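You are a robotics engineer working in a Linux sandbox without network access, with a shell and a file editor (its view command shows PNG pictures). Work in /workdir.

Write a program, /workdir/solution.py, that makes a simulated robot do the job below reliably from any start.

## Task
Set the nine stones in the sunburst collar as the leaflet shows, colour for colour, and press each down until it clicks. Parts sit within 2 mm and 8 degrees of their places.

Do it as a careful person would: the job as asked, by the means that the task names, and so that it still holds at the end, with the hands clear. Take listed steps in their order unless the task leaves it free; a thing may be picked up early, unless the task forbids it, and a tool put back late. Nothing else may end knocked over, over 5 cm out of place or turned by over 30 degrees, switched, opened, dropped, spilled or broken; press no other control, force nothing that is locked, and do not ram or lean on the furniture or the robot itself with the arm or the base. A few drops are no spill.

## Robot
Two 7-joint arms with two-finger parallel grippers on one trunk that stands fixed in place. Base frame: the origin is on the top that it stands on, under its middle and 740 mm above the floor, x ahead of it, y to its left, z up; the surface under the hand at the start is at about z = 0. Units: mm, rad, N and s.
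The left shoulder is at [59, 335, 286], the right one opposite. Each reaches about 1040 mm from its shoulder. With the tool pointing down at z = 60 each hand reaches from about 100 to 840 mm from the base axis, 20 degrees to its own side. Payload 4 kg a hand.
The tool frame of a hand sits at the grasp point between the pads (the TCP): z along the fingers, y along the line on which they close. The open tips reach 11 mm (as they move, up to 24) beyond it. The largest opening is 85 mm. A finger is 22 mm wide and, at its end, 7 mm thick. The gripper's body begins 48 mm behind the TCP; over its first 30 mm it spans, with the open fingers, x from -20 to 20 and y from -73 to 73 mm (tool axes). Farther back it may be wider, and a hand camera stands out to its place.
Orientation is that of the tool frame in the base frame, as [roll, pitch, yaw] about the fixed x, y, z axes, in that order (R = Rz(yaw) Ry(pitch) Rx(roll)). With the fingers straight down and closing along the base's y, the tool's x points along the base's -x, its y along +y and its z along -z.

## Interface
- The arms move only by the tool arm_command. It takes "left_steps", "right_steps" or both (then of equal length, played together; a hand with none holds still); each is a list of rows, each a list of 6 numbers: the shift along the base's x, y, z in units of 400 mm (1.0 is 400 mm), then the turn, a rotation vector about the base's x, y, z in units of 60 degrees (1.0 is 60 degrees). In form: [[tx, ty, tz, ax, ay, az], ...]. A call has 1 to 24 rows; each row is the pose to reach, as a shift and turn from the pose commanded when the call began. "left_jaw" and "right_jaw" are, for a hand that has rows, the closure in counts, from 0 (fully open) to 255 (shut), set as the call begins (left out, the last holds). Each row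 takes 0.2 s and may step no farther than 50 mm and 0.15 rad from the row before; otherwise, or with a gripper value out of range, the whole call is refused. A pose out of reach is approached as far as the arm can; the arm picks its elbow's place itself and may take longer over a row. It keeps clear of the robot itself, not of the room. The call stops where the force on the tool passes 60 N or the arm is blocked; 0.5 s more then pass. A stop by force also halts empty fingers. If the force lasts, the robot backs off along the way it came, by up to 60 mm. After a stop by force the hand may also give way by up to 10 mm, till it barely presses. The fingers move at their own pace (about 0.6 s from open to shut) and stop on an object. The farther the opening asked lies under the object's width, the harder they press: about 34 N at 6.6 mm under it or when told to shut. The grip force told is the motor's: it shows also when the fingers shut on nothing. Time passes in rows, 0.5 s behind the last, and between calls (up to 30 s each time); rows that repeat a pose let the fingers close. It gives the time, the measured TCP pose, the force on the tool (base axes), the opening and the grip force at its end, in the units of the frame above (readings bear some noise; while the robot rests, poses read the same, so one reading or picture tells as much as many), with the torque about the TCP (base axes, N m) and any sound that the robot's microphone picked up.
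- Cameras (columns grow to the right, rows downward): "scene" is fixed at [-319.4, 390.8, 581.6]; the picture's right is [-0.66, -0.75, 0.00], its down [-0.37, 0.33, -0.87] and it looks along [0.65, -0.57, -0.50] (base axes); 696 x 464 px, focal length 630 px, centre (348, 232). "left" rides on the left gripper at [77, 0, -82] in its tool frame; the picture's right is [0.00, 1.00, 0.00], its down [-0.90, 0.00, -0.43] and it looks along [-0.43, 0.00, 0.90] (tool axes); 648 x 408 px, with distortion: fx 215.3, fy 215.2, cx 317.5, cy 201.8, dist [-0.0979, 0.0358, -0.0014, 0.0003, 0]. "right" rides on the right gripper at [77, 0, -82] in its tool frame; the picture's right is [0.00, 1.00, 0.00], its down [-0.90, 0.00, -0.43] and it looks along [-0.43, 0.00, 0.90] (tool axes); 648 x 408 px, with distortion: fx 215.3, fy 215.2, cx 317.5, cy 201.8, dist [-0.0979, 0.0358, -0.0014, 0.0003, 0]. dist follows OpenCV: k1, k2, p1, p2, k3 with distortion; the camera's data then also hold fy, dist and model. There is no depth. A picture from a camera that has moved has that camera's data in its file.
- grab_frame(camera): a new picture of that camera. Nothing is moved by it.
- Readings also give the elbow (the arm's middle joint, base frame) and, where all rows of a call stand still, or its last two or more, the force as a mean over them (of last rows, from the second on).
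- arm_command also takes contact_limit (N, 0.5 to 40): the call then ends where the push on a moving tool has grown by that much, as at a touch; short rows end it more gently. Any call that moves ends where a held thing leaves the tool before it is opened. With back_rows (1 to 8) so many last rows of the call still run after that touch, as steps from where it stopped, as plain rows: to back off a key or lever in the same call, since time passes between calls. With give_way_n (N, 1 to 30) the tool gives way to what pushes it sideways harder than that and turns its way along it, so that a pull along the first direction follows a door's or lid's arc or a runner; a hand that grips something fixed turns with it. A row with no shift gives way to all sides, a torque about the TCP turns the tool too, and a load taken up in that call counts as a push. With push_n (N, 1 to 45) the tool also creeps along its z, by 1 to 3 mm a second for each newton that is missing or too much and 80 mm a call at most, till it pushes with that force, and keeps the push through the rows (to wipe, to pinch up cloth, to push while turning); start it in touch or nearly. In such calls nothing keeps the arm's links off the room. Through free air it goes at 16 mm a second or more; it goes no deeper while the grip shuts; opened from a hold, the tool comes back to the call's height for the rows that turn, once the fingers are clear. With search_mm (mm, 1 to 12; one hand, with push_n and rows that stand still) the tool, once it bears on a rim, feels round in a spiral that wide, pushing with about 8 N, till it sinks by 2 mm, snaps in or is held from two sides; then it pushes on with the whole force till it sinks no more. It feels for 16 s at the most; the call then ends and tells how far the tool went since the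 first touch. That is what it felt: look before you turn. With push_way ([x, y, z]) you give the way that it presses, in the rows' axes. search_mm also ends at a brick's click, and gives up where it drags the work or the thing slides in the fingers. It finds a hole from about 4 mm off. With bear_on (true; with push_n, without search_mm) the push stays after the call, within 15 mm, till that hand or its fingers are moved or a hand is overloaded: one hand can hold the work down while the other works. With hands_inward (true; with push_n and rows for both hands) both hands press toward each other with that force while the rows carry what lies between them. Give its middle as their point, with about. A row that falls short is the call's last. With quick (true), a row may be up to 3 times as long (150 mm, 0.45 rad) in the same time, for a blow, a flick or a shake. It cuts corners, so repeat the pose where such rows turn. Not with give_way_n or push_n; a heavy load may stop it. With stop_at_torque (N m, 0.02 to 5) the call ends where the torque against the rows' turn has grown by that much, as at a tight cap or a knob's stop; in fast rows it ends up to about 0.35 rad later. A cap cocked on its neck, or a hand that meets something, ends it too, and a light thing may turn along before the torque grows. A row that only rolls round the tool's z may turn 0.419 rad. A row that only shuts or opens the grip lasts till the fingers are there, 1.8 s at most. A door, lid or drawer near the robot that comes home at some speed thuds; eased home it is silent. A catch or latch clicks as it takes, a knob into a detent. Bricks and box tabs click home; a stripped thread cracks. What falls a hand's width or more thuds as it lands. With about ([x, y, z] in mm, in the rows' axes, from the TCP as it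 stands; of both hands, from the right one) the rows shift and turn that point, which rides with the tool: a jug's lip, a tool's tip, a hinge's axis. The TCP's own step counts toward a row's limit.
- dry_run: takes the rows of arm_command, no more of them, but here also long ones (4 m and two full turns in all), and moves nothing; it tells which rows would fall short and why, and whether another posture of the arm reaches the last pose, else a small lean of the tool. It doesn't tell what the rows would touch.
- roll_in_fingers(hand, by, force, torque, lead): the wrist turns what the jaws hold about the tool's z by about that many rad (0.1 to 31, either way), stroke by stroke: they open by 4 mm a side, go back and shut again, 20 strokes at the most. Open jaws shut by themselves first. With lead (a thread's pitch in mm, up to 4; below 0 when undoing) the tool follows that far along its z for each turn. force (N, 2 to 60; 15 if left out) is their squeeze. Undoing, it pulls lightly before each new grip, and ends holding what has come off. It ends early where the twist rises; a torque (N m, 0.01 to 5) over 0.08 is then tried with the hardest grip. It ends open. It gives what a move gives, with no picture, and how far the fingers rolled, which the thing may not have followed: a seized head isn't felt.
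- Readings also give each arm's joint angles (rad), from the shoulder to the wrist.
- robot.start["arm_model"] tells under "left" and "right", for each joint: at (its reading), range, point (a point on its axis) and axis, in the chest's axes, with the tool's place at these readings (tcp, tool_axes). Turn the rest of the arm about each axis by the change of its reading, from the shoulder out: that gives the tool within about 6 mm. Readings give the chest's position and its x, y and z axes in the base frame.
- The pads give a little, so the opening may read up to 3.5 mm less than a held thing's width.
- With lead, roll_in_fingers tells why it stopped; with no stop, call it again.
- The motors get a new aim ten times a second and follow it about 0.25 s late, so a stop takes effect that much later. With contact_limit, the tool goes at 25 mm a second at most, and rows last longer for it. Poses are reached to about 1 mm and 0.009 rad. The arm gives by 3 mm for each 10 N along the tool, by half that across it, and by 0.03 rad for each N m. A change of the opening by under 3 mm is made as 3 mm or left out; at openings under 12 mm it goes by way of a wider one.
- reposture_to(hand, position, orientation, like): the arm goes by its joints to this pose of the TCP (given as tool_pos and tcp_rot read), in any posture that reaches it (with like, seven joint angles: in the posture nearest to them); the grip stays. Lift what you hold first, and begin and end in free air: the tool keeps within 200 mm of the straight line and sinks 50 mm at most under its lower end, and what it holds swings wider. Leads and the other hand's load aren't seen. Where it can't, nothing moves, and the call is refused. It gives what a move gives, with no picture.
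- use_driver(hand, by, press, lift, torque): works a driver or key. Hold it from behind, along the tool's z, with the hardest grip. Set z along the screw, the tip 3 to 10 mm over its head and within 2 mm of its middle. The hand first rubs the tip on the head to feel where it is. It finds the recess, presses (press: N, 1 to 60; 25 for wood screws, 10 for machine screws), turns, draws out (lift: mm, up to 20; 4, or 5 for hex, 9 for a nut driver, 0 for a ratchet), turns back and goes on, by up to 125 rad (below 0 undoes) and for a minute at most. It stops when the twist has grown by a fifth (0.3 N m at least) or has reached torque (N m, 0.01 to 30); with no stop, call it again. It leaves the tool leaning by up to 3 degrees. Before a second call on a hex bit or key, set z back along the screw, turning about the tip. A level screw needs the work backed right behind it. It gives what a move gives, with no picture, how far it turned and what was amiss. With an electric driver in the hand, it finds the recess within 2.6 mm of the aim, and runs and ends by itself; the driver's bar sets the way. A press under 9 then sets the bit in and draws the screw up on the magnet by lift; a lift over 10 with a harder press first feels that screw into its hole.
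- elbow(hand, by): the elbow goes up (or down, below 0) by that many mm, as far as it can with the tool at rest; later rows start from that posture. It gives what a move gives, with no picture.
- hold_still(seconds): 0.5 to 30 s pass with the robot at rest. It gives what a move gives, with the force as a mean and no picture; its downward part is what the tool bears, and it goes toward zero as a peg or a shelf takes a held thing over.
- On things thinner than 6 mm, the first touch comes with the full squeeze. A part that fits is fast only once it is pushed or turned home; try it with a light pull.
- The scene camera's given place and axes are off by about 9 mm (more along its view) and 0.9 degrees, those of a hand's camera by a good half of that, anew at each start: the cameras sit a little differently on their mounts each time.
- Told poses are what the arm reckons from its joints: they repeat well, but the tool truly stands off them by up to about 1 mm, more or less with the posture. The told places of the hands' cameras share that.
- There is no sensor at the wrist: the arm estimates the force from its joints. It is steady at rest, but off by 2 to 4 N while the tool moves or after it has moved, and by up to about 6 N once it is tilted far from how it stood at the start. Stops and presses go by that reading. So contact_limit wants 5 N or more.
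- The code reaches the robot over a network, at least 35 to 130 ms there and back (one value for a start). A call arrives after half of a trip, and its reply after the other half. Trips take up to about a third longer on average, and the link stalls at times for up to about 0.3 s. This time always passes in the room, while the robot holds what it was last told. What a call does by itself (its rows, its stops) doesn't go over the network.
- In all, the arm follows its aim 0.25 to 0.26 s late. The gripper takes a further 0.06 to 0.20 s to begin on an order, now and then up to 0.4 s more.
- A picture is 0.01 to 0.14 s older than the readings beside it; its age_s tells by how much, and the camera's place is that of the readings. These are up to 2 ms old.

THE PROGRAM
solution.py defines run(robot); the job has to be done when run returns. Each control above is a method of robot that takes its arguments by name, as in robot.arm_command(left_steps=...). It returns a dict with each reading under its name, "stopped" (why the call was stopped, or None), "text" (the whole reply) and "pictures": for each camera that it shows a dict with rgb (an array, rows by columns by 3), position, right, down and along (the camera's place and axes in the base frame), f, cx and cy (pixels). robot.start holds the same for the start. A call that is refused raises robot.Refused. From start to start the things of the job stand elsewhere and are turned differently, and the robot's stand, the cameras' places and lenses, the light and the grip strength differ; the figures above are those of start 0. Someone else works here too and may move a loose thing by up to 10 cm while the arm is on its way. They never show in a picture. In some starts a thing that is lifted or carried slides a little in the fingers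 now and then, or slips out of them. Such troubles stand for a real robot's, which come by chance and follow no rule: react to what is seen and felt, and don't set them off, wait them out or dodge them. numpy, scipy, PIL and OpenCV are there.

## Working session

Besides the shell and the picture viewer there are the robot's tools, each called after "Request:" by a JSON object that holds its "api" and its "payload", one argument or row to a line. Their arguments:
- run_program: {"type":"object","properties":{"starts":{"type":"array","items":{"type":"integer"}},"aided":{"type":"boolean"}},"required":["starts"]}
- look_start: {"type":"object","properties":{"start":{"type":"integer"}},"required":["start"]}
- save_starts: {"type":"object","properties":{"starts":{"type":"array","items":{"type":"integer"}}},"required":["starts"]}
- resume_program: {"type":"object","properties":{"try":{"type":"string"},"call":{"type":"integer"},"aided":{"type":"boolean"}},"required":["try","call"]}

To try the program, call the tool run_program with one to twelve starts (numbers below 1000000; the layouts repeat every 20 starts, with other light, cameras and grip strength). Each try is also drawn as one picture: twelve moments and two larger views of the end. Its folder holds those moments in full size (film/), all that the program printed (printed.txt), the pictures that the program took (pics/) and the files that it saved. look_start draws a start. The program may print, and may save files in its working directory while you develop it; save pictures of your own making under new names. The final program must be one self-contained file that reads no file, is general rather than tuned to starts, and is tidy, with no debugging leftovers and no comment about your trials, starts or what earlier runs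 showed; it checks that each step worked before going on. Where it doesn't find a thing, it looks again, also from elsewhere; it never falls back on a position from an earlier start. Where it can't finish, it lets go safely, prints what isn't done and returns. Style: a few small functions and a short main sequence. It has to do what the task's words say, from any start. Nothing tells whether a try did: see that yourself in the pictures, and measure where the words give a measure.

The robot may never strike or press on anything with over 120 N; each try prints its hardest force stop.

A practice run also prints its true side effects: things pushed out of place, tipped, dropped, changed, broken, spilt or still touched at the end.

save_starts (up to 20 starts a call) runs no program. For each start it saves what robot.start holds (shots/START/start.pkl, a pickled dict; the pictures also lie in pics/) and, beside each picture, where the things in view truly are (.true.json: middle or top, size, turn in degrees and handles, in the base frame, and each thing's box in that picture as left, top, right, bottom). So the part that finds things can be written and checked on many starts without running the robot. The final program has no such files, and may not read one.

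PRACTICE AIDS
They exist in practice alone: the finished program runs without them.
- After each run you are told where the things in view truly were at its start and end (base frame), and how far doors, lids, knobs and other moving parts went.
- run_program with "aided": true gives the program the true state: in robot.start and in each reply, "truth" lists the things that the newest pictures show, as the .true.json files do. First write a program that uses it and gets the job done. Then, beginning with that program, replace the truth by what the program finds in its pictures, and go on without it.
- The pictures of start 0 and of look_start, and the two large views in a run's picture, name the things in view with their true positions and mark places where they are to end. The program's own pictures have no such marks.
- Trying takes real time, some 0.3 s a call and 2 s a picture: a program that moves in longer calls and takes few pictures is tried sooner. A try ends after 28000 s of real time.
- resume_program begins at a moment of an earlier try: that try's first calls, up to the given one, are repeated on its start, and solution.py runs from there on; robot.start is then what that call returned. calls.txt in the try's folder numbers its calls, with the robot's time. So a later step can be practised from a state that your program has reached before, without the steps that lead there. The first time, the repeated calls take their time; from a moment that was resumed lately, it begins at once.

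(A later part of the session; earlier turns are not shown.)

View /workdir/v/ov0.jpg

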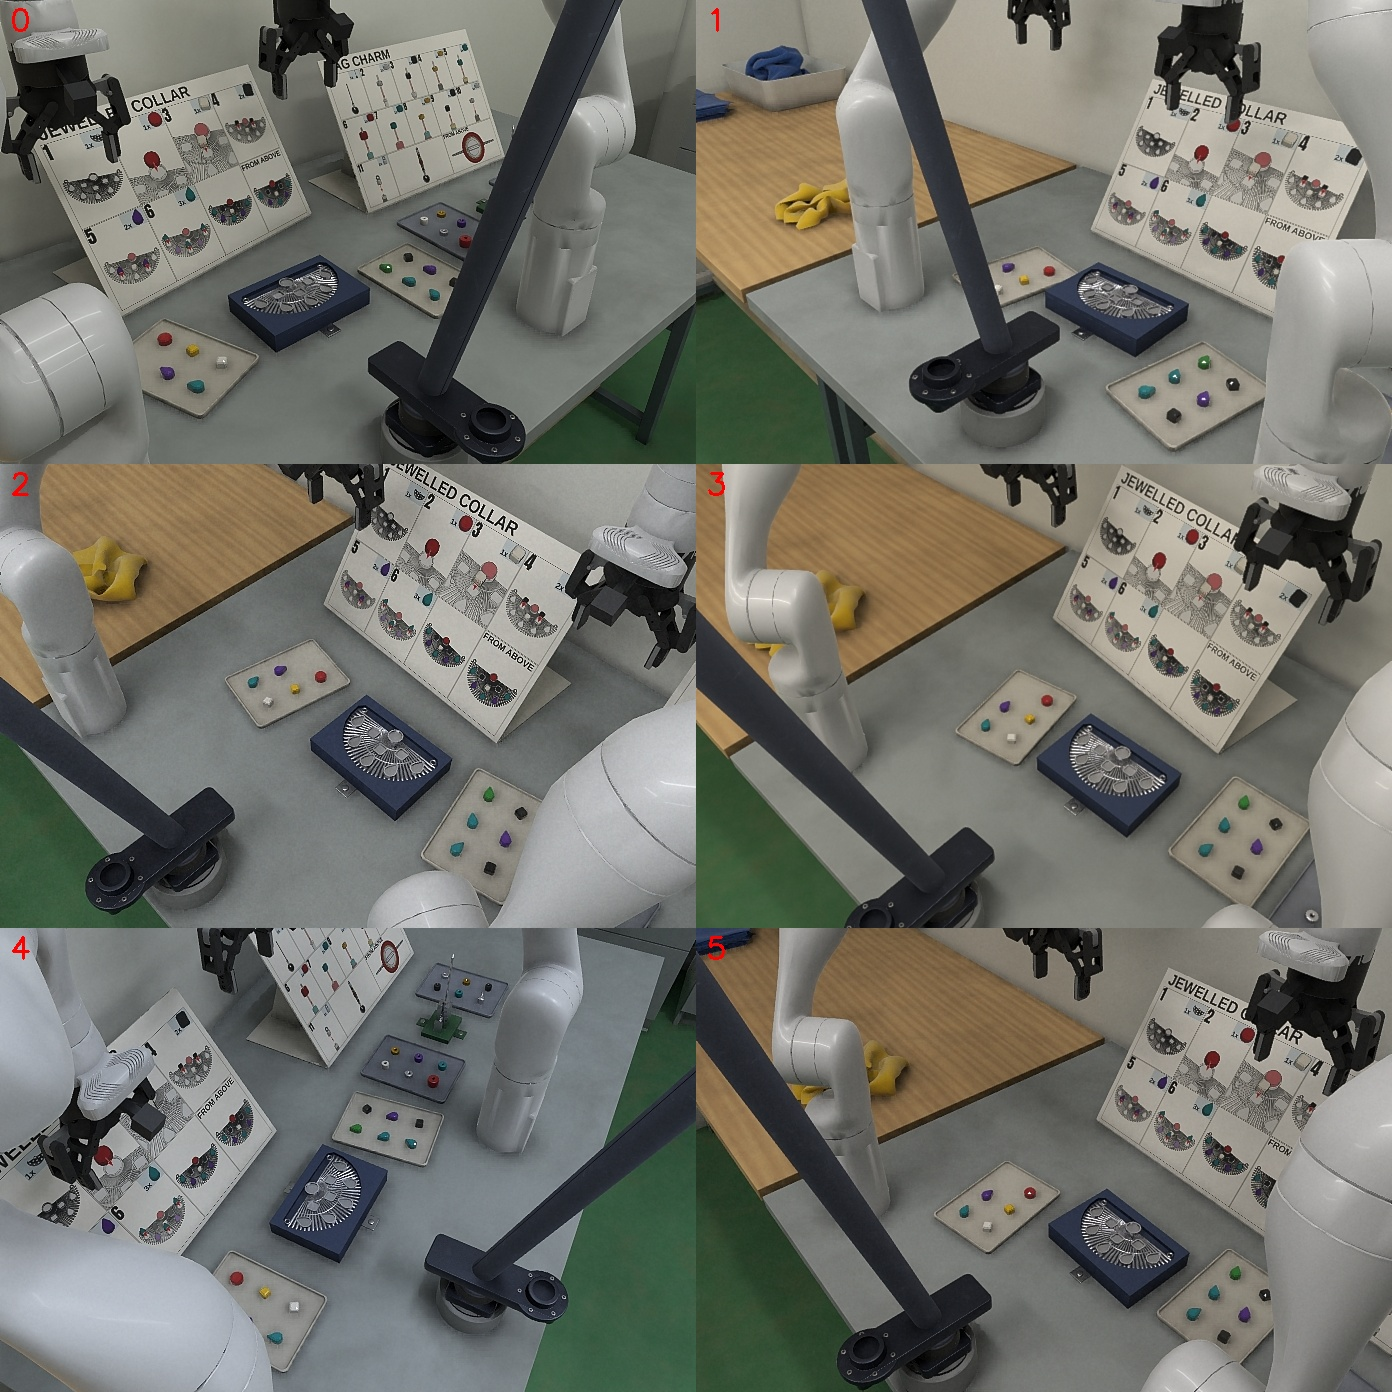

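View /workdir/v/ov1.jpg

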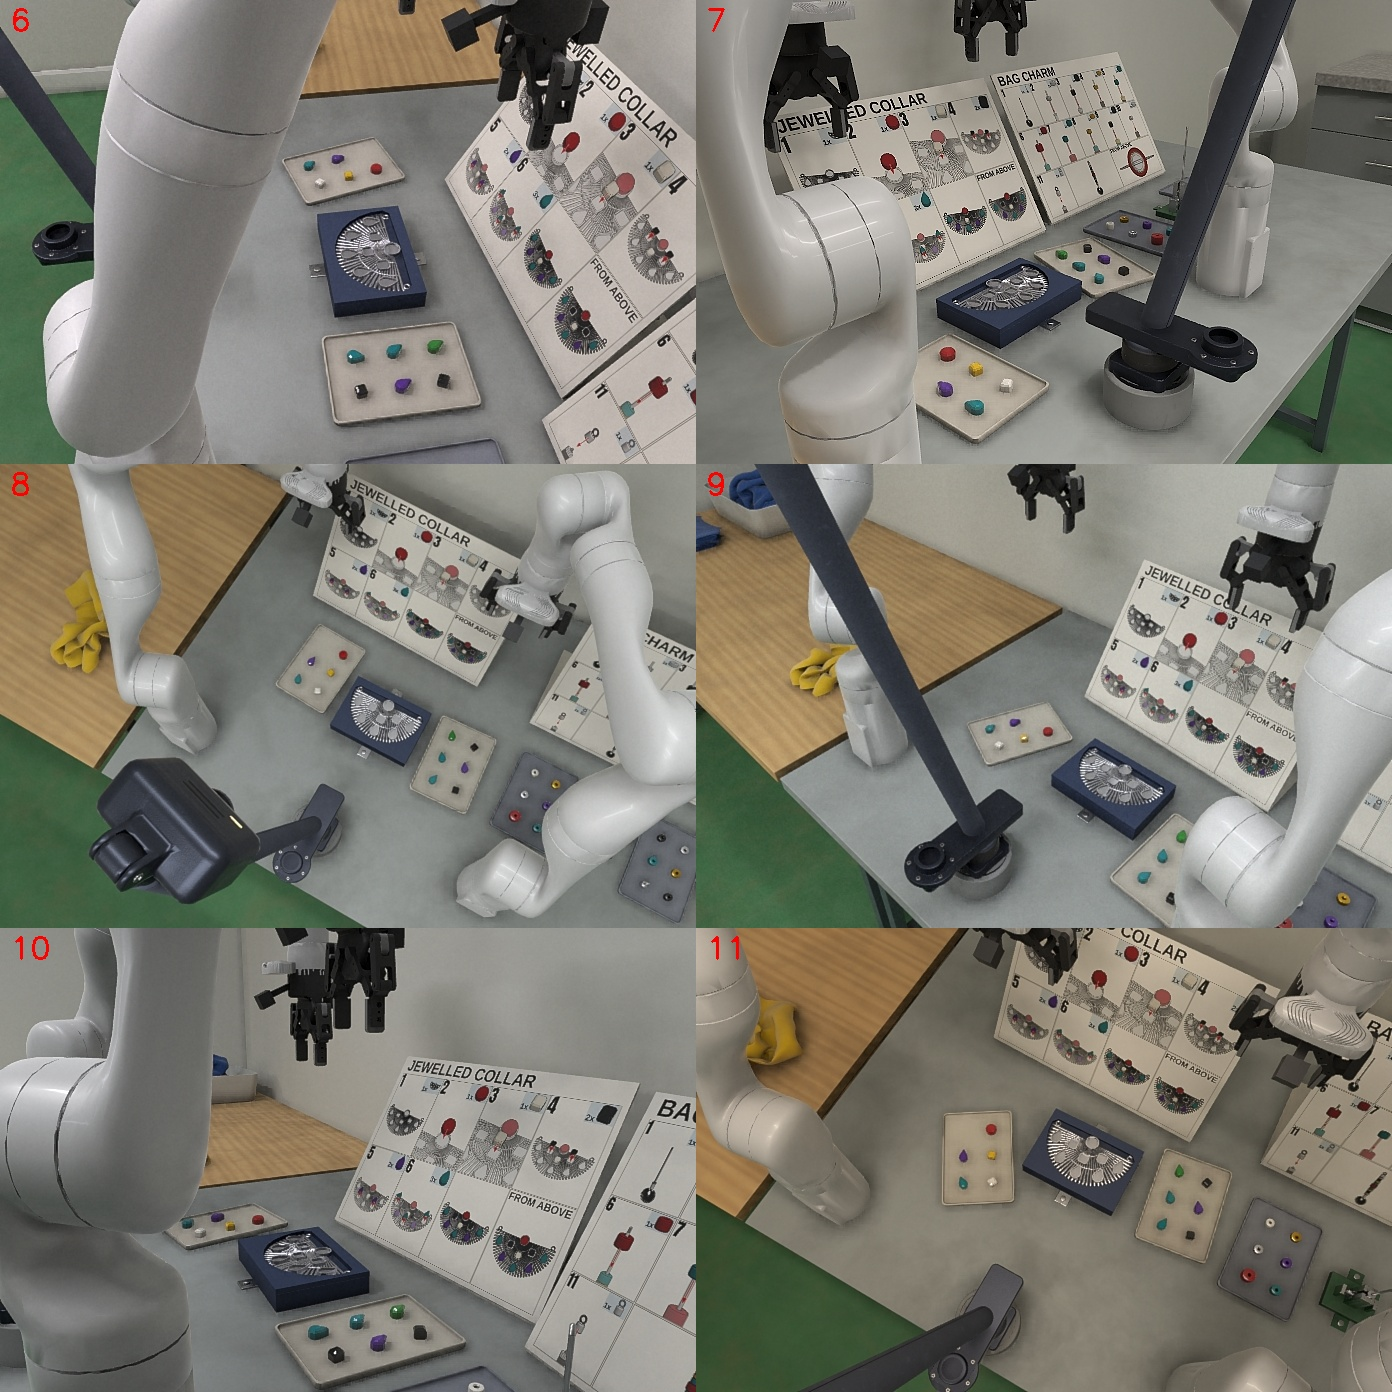

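View /workdir/v/ov2.jpg

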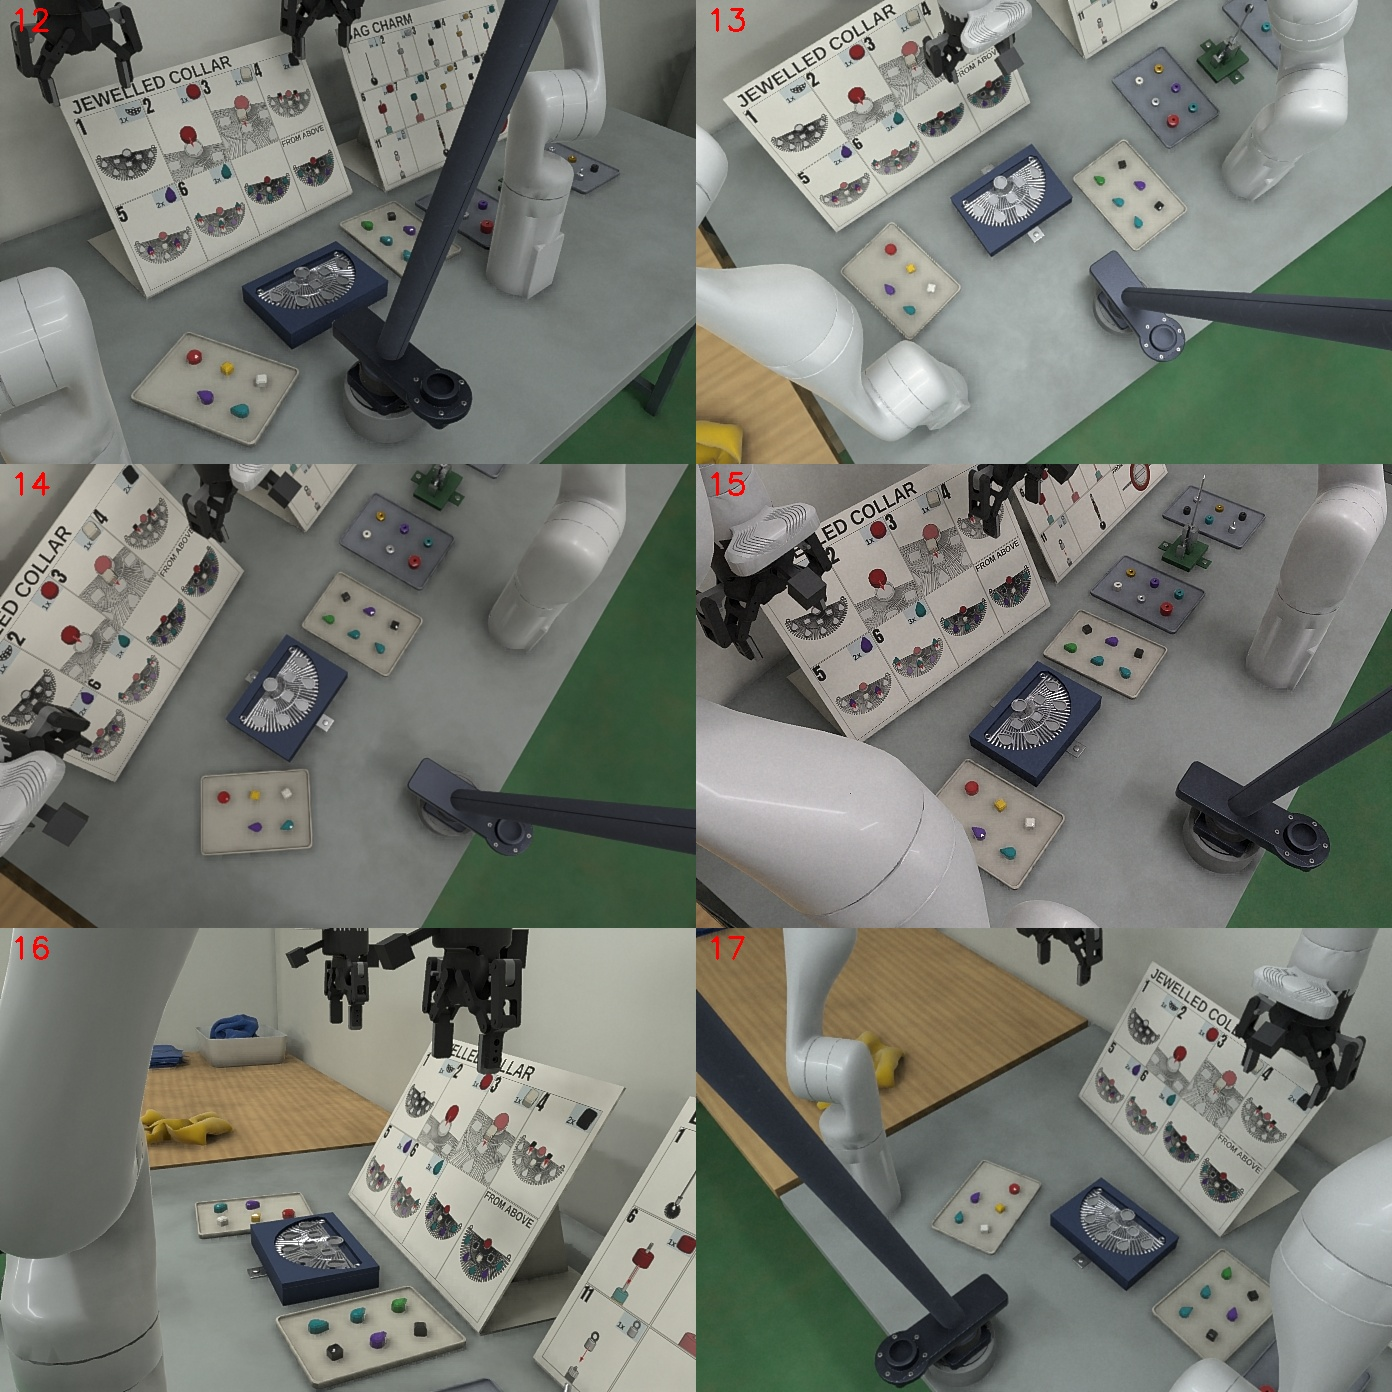

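```bash
cd /workdir; cat > lib0.py <<'E'
import numpy as np, pickle
from scipy.spatial.transform import Rotation as Rot
DOWN=np.diag([-1.,1,-1])
def pose(r,h): return np.array(r[h+'_tool_pos'],float), Rot.from_euler('xyz',r[h+'_tcp_rot']).as_matrix()
def ori(yaw=0,pitch=0): return Rot.from_euler('z',yaw,degrees=True).as_matrix()@Rot.from_euler('y',pitch,degrees=True).as_matrix()@DOWN
class Bot:
    def __init__(s,robot): s.r=robot; s.last=robot.start; s.shots=[]
    def move(s,h,p,R,jaw=None,step=40,hold=0,**kw):
        p0,R0=pose(s.last,h)
        d=np.array(p,float)-p0; w=Rot.from_matrix(R@R0.T).as_rotvec()
        n=int(max(1,np.ceil(np.linalg.norm(d)/step),np.ceil(np.linalg.norm(w)/0.14)))
        rows=[list(np.r_[d/400,w/(np.pi/3)]*min(1,(i+1)/n)) for i in range(n+hold)]
        a={h+'_steps':rows}
        if jaw is not None: a[h+'_jaw']=int(jaw)
        s.last=s.r.arm_command(**a,**kw)
        q,Q=pose(s.last,h)
        print('move',h,np.round(p,1),'err',np.round(q-p,2),np.round(Rot.from_matrix(Q@R.T).as_rotvec(),4),'w',s.last[h+'_gripper_width'],'F',s.last[h+'_contact_force'],s.last['stopped'],'t',s.last['t'],list(s.last.get('pictures',{})))
        return s.last
    def shot(s,h,tag=''):
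        r=s.r.grab_frame(camera=h)
        s.shots.append((tag,h,{k:v for k,v in s.last.items() if k!='pictures'},r))
        return r
    def save(s,n='shots.pkl'): pickle.dump(s.shots,open(n,'wb'))
E
cat lib0.py > solution.py; cat >> solution.py <<'E'
def run(robot):
    b=Bot(robot)
    print(robot.start.get('truth'))
    b.move('left',[380,250,250],ori())
    r=b.shot('right'); print({k:v for k,v in r.items() if k!='pictures'})
    b.move('right',[400,-100,230],ori(0,-30)); print(b.last['text']); b.shot('right','leaf')
    b.move('right',[480,-150,120],ori(10,-30)); b.shot('right','leaf')
    b.move('right',[470,-60,120],ori(10,-30)); b.shot('right','leaf')
    b.move('right',[470,20,120],ori(10,-30)); b.shot('right','leaf')
    b.move('right',[330,-55,140],ori(0,25)); b.shot('right','collar')
    b.move('right',[340,-55,80],ori(0,25)); b.shot('right','collar')
    b.move('right',[330,-55,70],ori(0,0)); b.shot('right','collar')
    b.move('right',[330,-55,70],ori(0,0),jaw=255,hold=3); b.shot('right','collar')
    b.move('right',[330,-55,70],ori(0,0),jaw=180,hold=3); b.shot('right','collar')
    b.move('right',[300,-55,70],ori(60,0),jaw=0); b.shot('right','collar')
    b.move('right',[270,-248,80],ori(0,0)); b.shot('right','tray')
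    b.move('right',[270,-248,50],ori(0,0)); b.shot('right','tray')
    b.move('right',[245,-248,50],ori(0,0)); b.shot('right','tray')
    b.move('left',[340,145,60],ori(0,0)); b.shot('left','tray')
    b.save()
E
```

```text
(no output)
```

Request:
{"api": "run_program", "payload": {
  "starts": [0],
  "aided": true
}}

```text
start 0: the program ran to its end; ended at 26 s after 30 calls; force stops 0; side effects: none; picture: runs/003_start0/film.png
truly, at the start (base frame, mm): round stone middle [365.0, 140.0, 10.0], turned -96.0 degrees; square stone middle [296.0, -271.0, 10.0], turned -115.0 degrees; square stone middle [272.0, 104.0, 10.0], turned -39.0 degrees; square stone middle [196.0, -275.0, 10.0], turned -79.0 degrees; drop stone middle [195.0, -226.0, 10.0], turned -104.0 degrees; drop stone middle [302.0, 169.0, 10.0], turned -73.0 degrees; drop stone middle [245.0, -221.0, 10.0], turned -59.0 degrees; drop stone middle [247.0, -272.0, 10.0], turned -64.0 degrees; drop stone middle [255.0, 152.0, 10.0], turned -48.0 degrees; spare stone middle [319.0, 122.0, 10.0], turned -84.0 degrees; stone tray middle [310.0, 145.0, 5.0], turned -69.0 degrees; collar leaflet middle [590.0, -22.0, 133.0], turned -80.0 degrees; sunburst collar middle [311.0, -55.0, 27.0], turned -90.0 degrees; spare stone middle [297.0, -220.0, 10.0], turned -68.0 degrees; stone tray middle [245.0, -248.0, 5.0], turned -88.0 degrees; spare bead middle [365.0, -381.0, 11.0], turned -90.0 degrees
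truly, at the end (base frame, mm): round stone middle [365.0, 140.0, 10.0], turned -96.0 degrees; square stone middle [296.0, -271.0, 10.0], turned -115.0 degrees; square stone middle [272.0, 104.0, 10.0], turned -39.0 degrees; square stone middle [196.0, -275.0, 10.0], turned -79.0 degrees; drop stone middle [195.0, -226.0, 10.0], turned -104.0 degrees; drop stone middle [302.0, 169.0, 10.0], turned -73.0 degrees; drop stone middle [245.0, -221.0, 10.0], turned -59.0 degrees; drop stone middle [247.0, -272.0, 10.0], turned -64.0 degrees; drop stone middle [255.0, 152.0, 10.0], turned -48.0 degrees; stone tray middle [245.0, -248.0, 5.0], turned -88.0 degrees; spare stone middle [297.0, -220.0, 10.0], turned -68.0 degrees; spare stone middle [319.0, 122.0, 10.0], turned -84.0 degrees; stone tray middle [310.0, 145.0, 5.0], turned -69.0 degrees; drum bead middle [265.0, -381.0, 12.0], turned -90.0 degrees; ribbed bead middle [315.0, -381.0, 8.0], turned -90.0 degrees; bead tray middle [315.0, -405.0, 5.0], turned -90.0 degrees
top_z': [0.0, 9.0]}, {'name': 'spare bead', 'centre': [365.0, -381.0, 11.0], 'size': [15.0, 15.0, 13.0], 'yaw': -90.0, 'tilt': 0, 'foot_top_z': [4.0, 17.0]}]}
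move right [ 400 -100  230] err [0.3 0.2 0.1] [-0.0014 -0.0004 -0.0044] w 85.0 F [-0.5, 2.5, 1.6] None t 2.8 []
t: 2.8
left_tool_pos: [380.2, 250.0, 249.8]
left_tcp_rot: [-3.14, 0.002, 3.14]
left_contact_force: [1.6, -0.9, 0.1]
left_wrist_torque: [0.22, 0.18, 0.17]
left_gripper_width: 85.0
left_grip_force: 0.1
left_joint angles: [-0.335, 0.169, -0.661, 1.911, 0.115, 1.098, 2.773]
left_elbow: [121.0, 358.1, 701.1]
right_tool_pos: [400.3, -99.8, 230.1]
right_tcp_rot: [-3.14, 0.524, 3.138]
right_contact_force: [-0.5, 2.5, 1.6]
right_wrist_torque: [-0.56, 0.17, -0.05]
right_gripper_width: 85.0
right_grip_force: 0.0
right_joint angles: [0.374, 0.18, -0.59, 2.124, 0.841, 0.724, 1.59]
right_elbow: [128.9, -309.9, 700.0]
right joints allow a turn about the tool's z of: [4.712, -1.571]
chest position: [0.0, 0.0, 285.7]
chest axes: [[1.0, 0.0, 0.0], [0.0, 1.0, 0.0], [0.0, 0.0, 1.0]]
move right [ 480 -150  120] err [-0.6 -0.8 -0.6] [-0.0016  0.0013  0.0033] w 85.0 F [-0.7, 2.1, 0.7] None t 4.6 []
move right [470 -60 120] err [ 1.3 -0.2  0.5] [-0.0015  0.0003  0.0023] w 85.0 F [-0.8, 3.0, 1.9] None t 6.7 []
move right [470  20 120] err [-0.6  0.1  0.1] [-0.0003 -0.0015 -0.0002] w 85.0 F [-3.0, 2.1, 1.9] None t 8.0 []
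move right [330 -55 140] err [-0.5  0.8 -0.4] [-0.0033 -0.0013 -0.0071] w 85.0 F [-0.6, 1.9, 0.3] None t 11.0 []
move right [340 -55  80] err [-0.3  0.6  0.1] [0.0032 0.0037 0.0041] w 85.0 F [-0.9, 2.3, 2.8] None t 12.1 []
move right [330 -55  70] err [ 0.7 -0.2 -0.1] [ 0.0016 -0.005   0.0006] w 85.0 F [0.2, 3.4, 1.2] None t 13.6 []
move right [330 -55  70] err [-0.3 -0.1  0.1] [-0.0036  0.     -0.0006] w 0.0 F [0.2, 2.0, 1.2] None t 15.2 []
move right [330 -55  70] err [-0.3 -0.1  0. ] [-0.0036  0.     -0.0006] w 25.0 F [0.1, 2.0, 1.2] None t 16.7 []
move right [300 -55  70] err [0.6 0.1 0. ] [0.0026 0.0084 0.0014] w 85.0 F [0.1, 2.4, 1.1] None t 19.0 []
move right [ 270 -248   80] err [-0.9 -0.7 -0.1] [0.0016 0.     0.0016] w 85.0 F [-3.0, 2.1, 1.5] None t 21.3 []
move right [ 270 -248   50] err [ 0.3  0.  -0.5] [ 0.0006  0.002  -0.0056] w 85.0 F [0.1, 2.3, 1.9] None t 22.4 []
move right [ 245 -248   50] err [23.3  0.7  0. ] [ 0.0006  0.002  -0.0056] w 85.0 F [-0.3, 1.7, 1.4] None t 23.9 []
move left [340 145  60] err [-0.5 -0.1  0.1] [0.0016 0.007  0.0006] w 85.0 F [0.1, 0.6, 0.5] None t 25.8 []
```

```bash
cd /workdir; ls -R runs/003_start0 | head -80; cat runs/003_start0/calls.txt | cut -c1-200 | tail -8; head -c 1500 runs/003_start0/printed.txt; python3 - <<'E'
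import pickle,cv2,numpy as np,glob
f=glob.glob('runs/003_start0/**/shots.pkl',recursive=True)[0]
S=pickle.load(open(f,'rb'))
print(S[-2][2]['text'])
ims=[list(s[3]['pictures'].values())[0]['rgb'][...,::-1] for s in S]
cv2.imwrite('v/a.png',np.vstack([np.hstack([cv2.rotate(ims[i],cv2.ROTATE_180) for i in r]) for r in ((1,2),(3,4))]))
cv2.imwrite('v/b.png',np.vstack([np.hstack([ims[i] for i in r]) for r in ((5,6),(7,8),(9,10))]))
cv2.imwrite('v/c.png',np.vstack([np.hstack([ims[i] for i in r]) for r in ((11,12),(13,14))]))
E
```

```text
runs/003_start0:
calls.txt
film
film.png
pics
printed.txt
shots.pkl
solution.py

runs/003_start0/film:
00_0s.png
01_0s.png
02_7s.png
03_7s.png
04_12s.png
05_12s.png
06_19s.png
07_19s.png
08_26s.png
09_26s.png
10_26s.png
11_26s.png

runs/003_start0/pics:
000_left.json
000_left.png
000_right.json
000_right.png
000_scene.json
000_scene.png
002_right.json
002_right.png
004_right.json
004_right.png
006_right.json
006_right.png
009_right.json
009_right.png
011_right.json
011_right.png
013_right.json
013_right.png
016_right.json
016_right.png
018_right.json
018_right.png
020_right.json
020_right.png
022_right.json
022_right.png
025_right.json
025_right.png
027_right.json
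027_right.png
029_right.json
029_right.png
031_right.json
031_right.png
034_left.json
034_left.png
23 21.3 s arm_command
24 21.4 s grab_frame
25 22.4 s arm_command
26 22.5 s grab_frame
27 23.9 s arm_command
28 24.0 s grab_frame
29 25.8 s arm_command
30 25.9 s grab_frame
[{'name': 'round stone', 'centre': [365.0, 140.0, 10.0], 'size': [20.0, 20.0, 12.0], 'yaw': -96.0, 'tilt': 0, 'foot_top_z': [4.0, 16.0]}, {'name': 'square stone', 'centre': [296.0, -271.0, 10.0], 'size': [14.0, 14.0, 12.0], 'yaw': -115.0, 'tilt': 0, 'foot_top_z': [4.0, 16.0]}, {'name': 'square stone', 'centre': [272.0, 104.0, 10.0], 'size': [14.0, 14.0, 12.0], 'yaw': -39.0, 'tilt': 0, 'foot_top_z': [4.0, 16.0]}, {'name': 'square stone', 'centre': [196.0, -275.0, 10.0], 'size': [14.0, 14.0, 12.0], 'yaw': -79.0, 'tilt': 0, 'foot_top_z': [4.0, 16.0]}, {'name': 'drop stone', 'centre': [195.0, -226.0, 10.0], 'size': [16.0, 22.0, 12.0], 'yaw': -104.0, 'tilt': 0, 'foot_top_z': [4.0, 16.0]}, {'name': 'drop stone', 'centre': [302.0, 169.0, 10.0], 'size': [16.0, 22.0, 12.0], 'yaw': -73.0, 'tilt': 0, 'foot_top_z': [4.0, 16.0]}, {'name': 'drop stone', 'centre': [245.0, -221.0, 10.0], 'size': [16.0, 22.0, 12.0], 'yaw': -59.0, 'tilt': 0, 'foot_top_z': [4.0, 16.0]}, {'name': 'drop stone', 'centre': [247.0, -272.0, 10.0], 'size': [16.0, 22.0, 12.0], 'yaw': -64.0, 'tilt': 0, 'foot_top_z': [4.0, 16.0]}, {'name': 'drop stone', 'centre': [255.0, 152.0, 10.0], 'size': [16.0, 22.0, 12.0], 'yaw': -48.0, 'tilt': 0, 'foot_top_z': [4.0, 16.0]}, {'name': 'spare stone', 'centre': [319.0, 122.0, 10.0], 'size': [14.0, 14.0, 12.0], 'yaw': -84.0, 'tilt': 0, 'foot_top_z': [4.0, 16.0]}, {'name': 'stone tray', 'centre': [310.0, 145.0, 5.0], 'size': [125.0, 175.0, 9.0], 'yaw': -69.0, 'tilt': 0, 'foot_top_z': [0t: 23.9
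left_tool_pos: [380.3, 250.0, 249.8]
left_tcp_rot: [-3.14, 0.002, 3.14]
left_contact_force: [1.7, -0.8, 0.2]
left_wrist_torque: [0.22, 0.18, 0.16]
left_gripper_width: 85.0
left_grip_force: 0.0
left_joint angles: [-0.335, 0.168, -0.661, 1.911, 0.115, 1.098, 2.773]
left_elbow: [121.0, 358.1, 701.0]
right_tool_pos: [268.3, -247.3, 50.0]
right_tcp_rot: [3.141, -0.002, 3.136]
right_contact_force: [-0.3, 1.7, 1.4]
right_wrist_torque: [-0.37, 0.17, -0.02]
right_gripper_width: 85.0
right_grip_force: 0.0
right_joint angles: [-0.243, 0.592, -0.84, 2.531, 1.18, 0.466, 1.494]
right_elbow: [282.0, -393.0, 637.9]
right hand out of reach, approached as far as the arm can: row 1 (row 1: joint 4 at its end (1 is at the shoulder); short by 23.0 mm and 0.0 rad)
right joints allow a turn about the tool's z of: [4.887, -1.745]
chest position: [0.0, 0.0, 285.7]
chest axes: [[1.0, 0.0, 0.0], [0.0, 1.0, 0.0], [0.0, 0.0, 1.0]]
```

View /workdir/v/a.png

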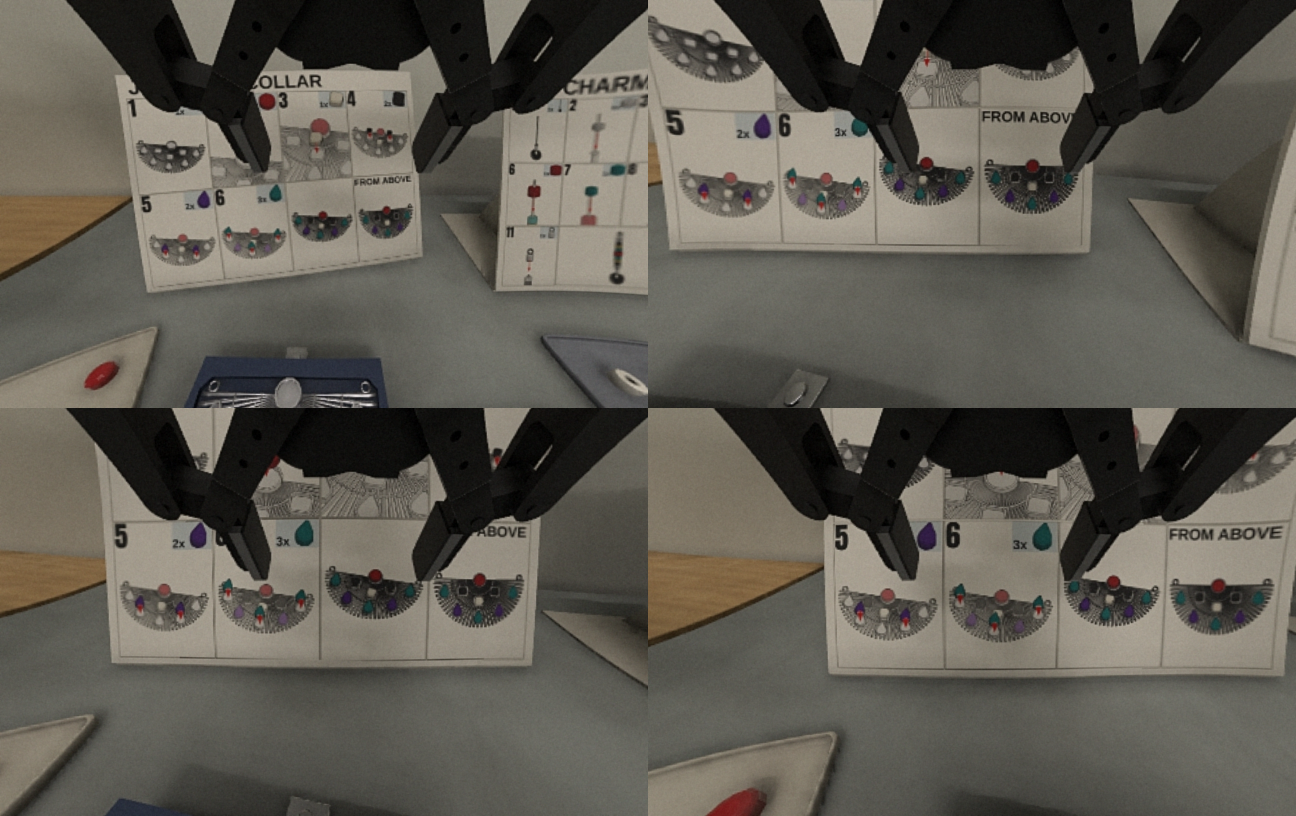

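View /workdir/v/b.png

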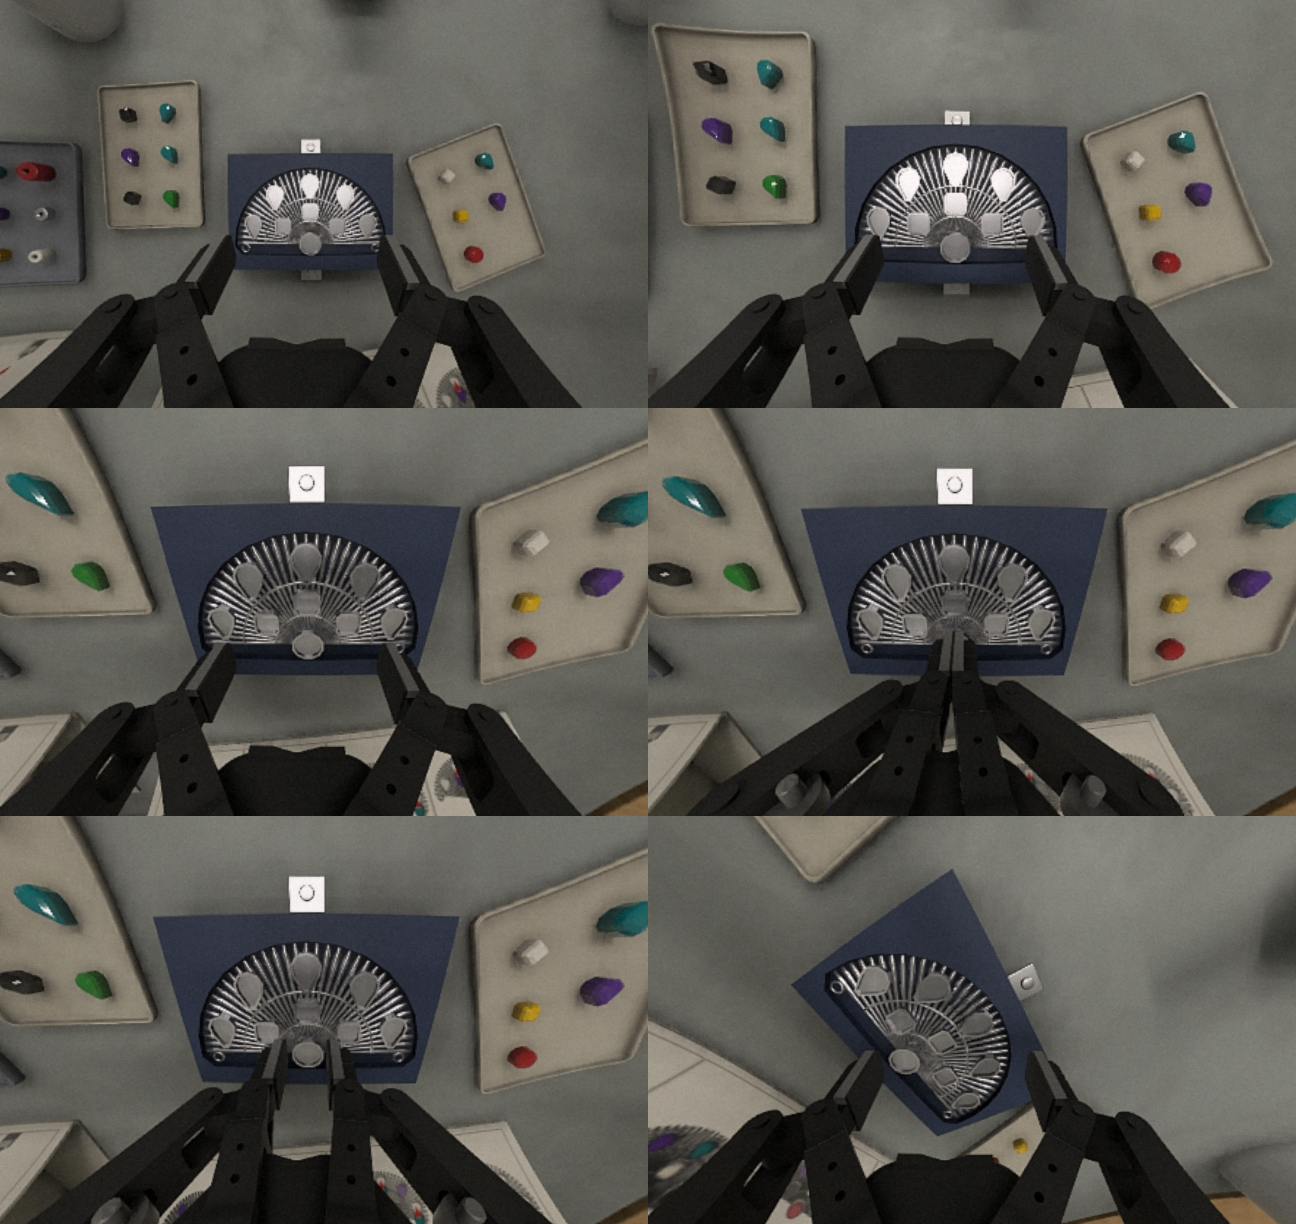

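View /workdir/v/c.png

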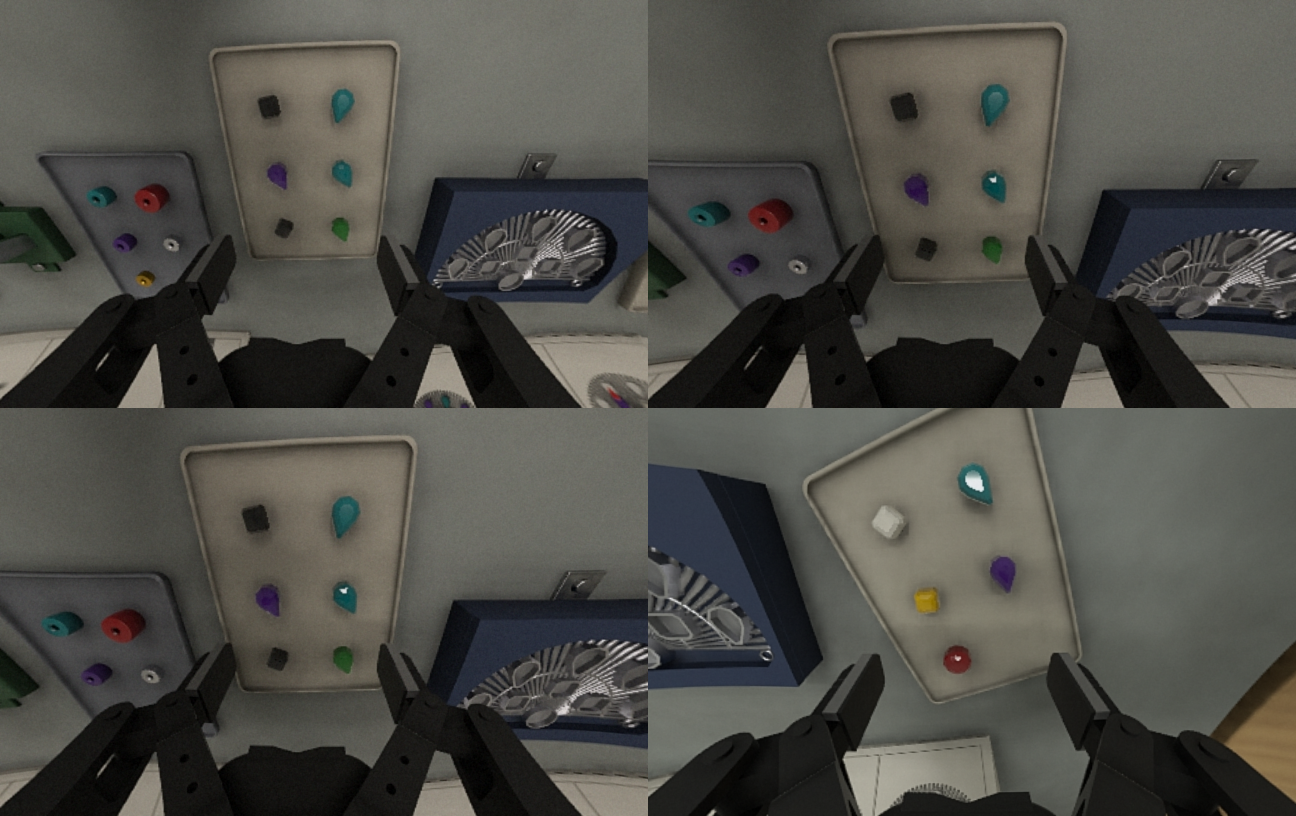

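```bash
cd /workdir; cat > ut.py <<'E'
import pickle,cv2,numpy as np,glob
from lib0 import *
def load(run,n='shots.pkl'):
    S=pickle.load(open(glob.glob(f'runs/{run}*/{n}')[0],'rb'))
    return [(s[0],s[1],s[2],list(s[3]['pictures'].values())[0],s[3]) for s in S]
def project(pic,P):
    A=np.array([pic['right'],pic['down'],pic['along']]); q=(np.asarray(P,float)-pic['position'])@A.T
    x,y=q[...,0]/q[...,2],q[...,1]/q[...,2]; k1,k2,p1,p2,k3=pic.get('dist',np.zeros(5)); r=x*x+y*y; g=1+k1*r+k2*r*r+k3*r**3
    return np.stack([pic['f']*(x*g+2*p1*x*y+p2*(r+2*x*x))+pic['cx'],pic.get('fy',pic['f'])*(y*g+p1*(r+2*y*y)+2*p2*x*y)+pic['cy']],-1)
def ortho(pic,c,z,half,res):
    hx,hy=half
    u=np.arange(-hy,hy,res); v=np.arange(-hx,hx,res)
    X,Y=np.meshgrid(c[0]-v,c[1]-u,indexing='ij')
    uv=project(pic,np.stack([X,Y,X*0+z],-1)).astype(np.float32)
    return cv2.remap(pic['rgb'],uv[...,0],uv[...,1],cv2.INTER_CUBIC)[...,::-1]
E
python3 - <<'E'
from ut import *
S=load('003')
cv2.imwrite('v/a.png',np.vstack([ortho(S[i][3],(311,-55),28,(60,100),0.16) for i in (6,7)]))
cv2.imwrite('v/b.png',np.vstack([cv2.resize(S[14][3]['rgb'][40:280,200:420,::-1],None,fx=4,fy=4,interpolation=cv2.INTER_CUBIC)]))
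E
```

```text
(no output)
```

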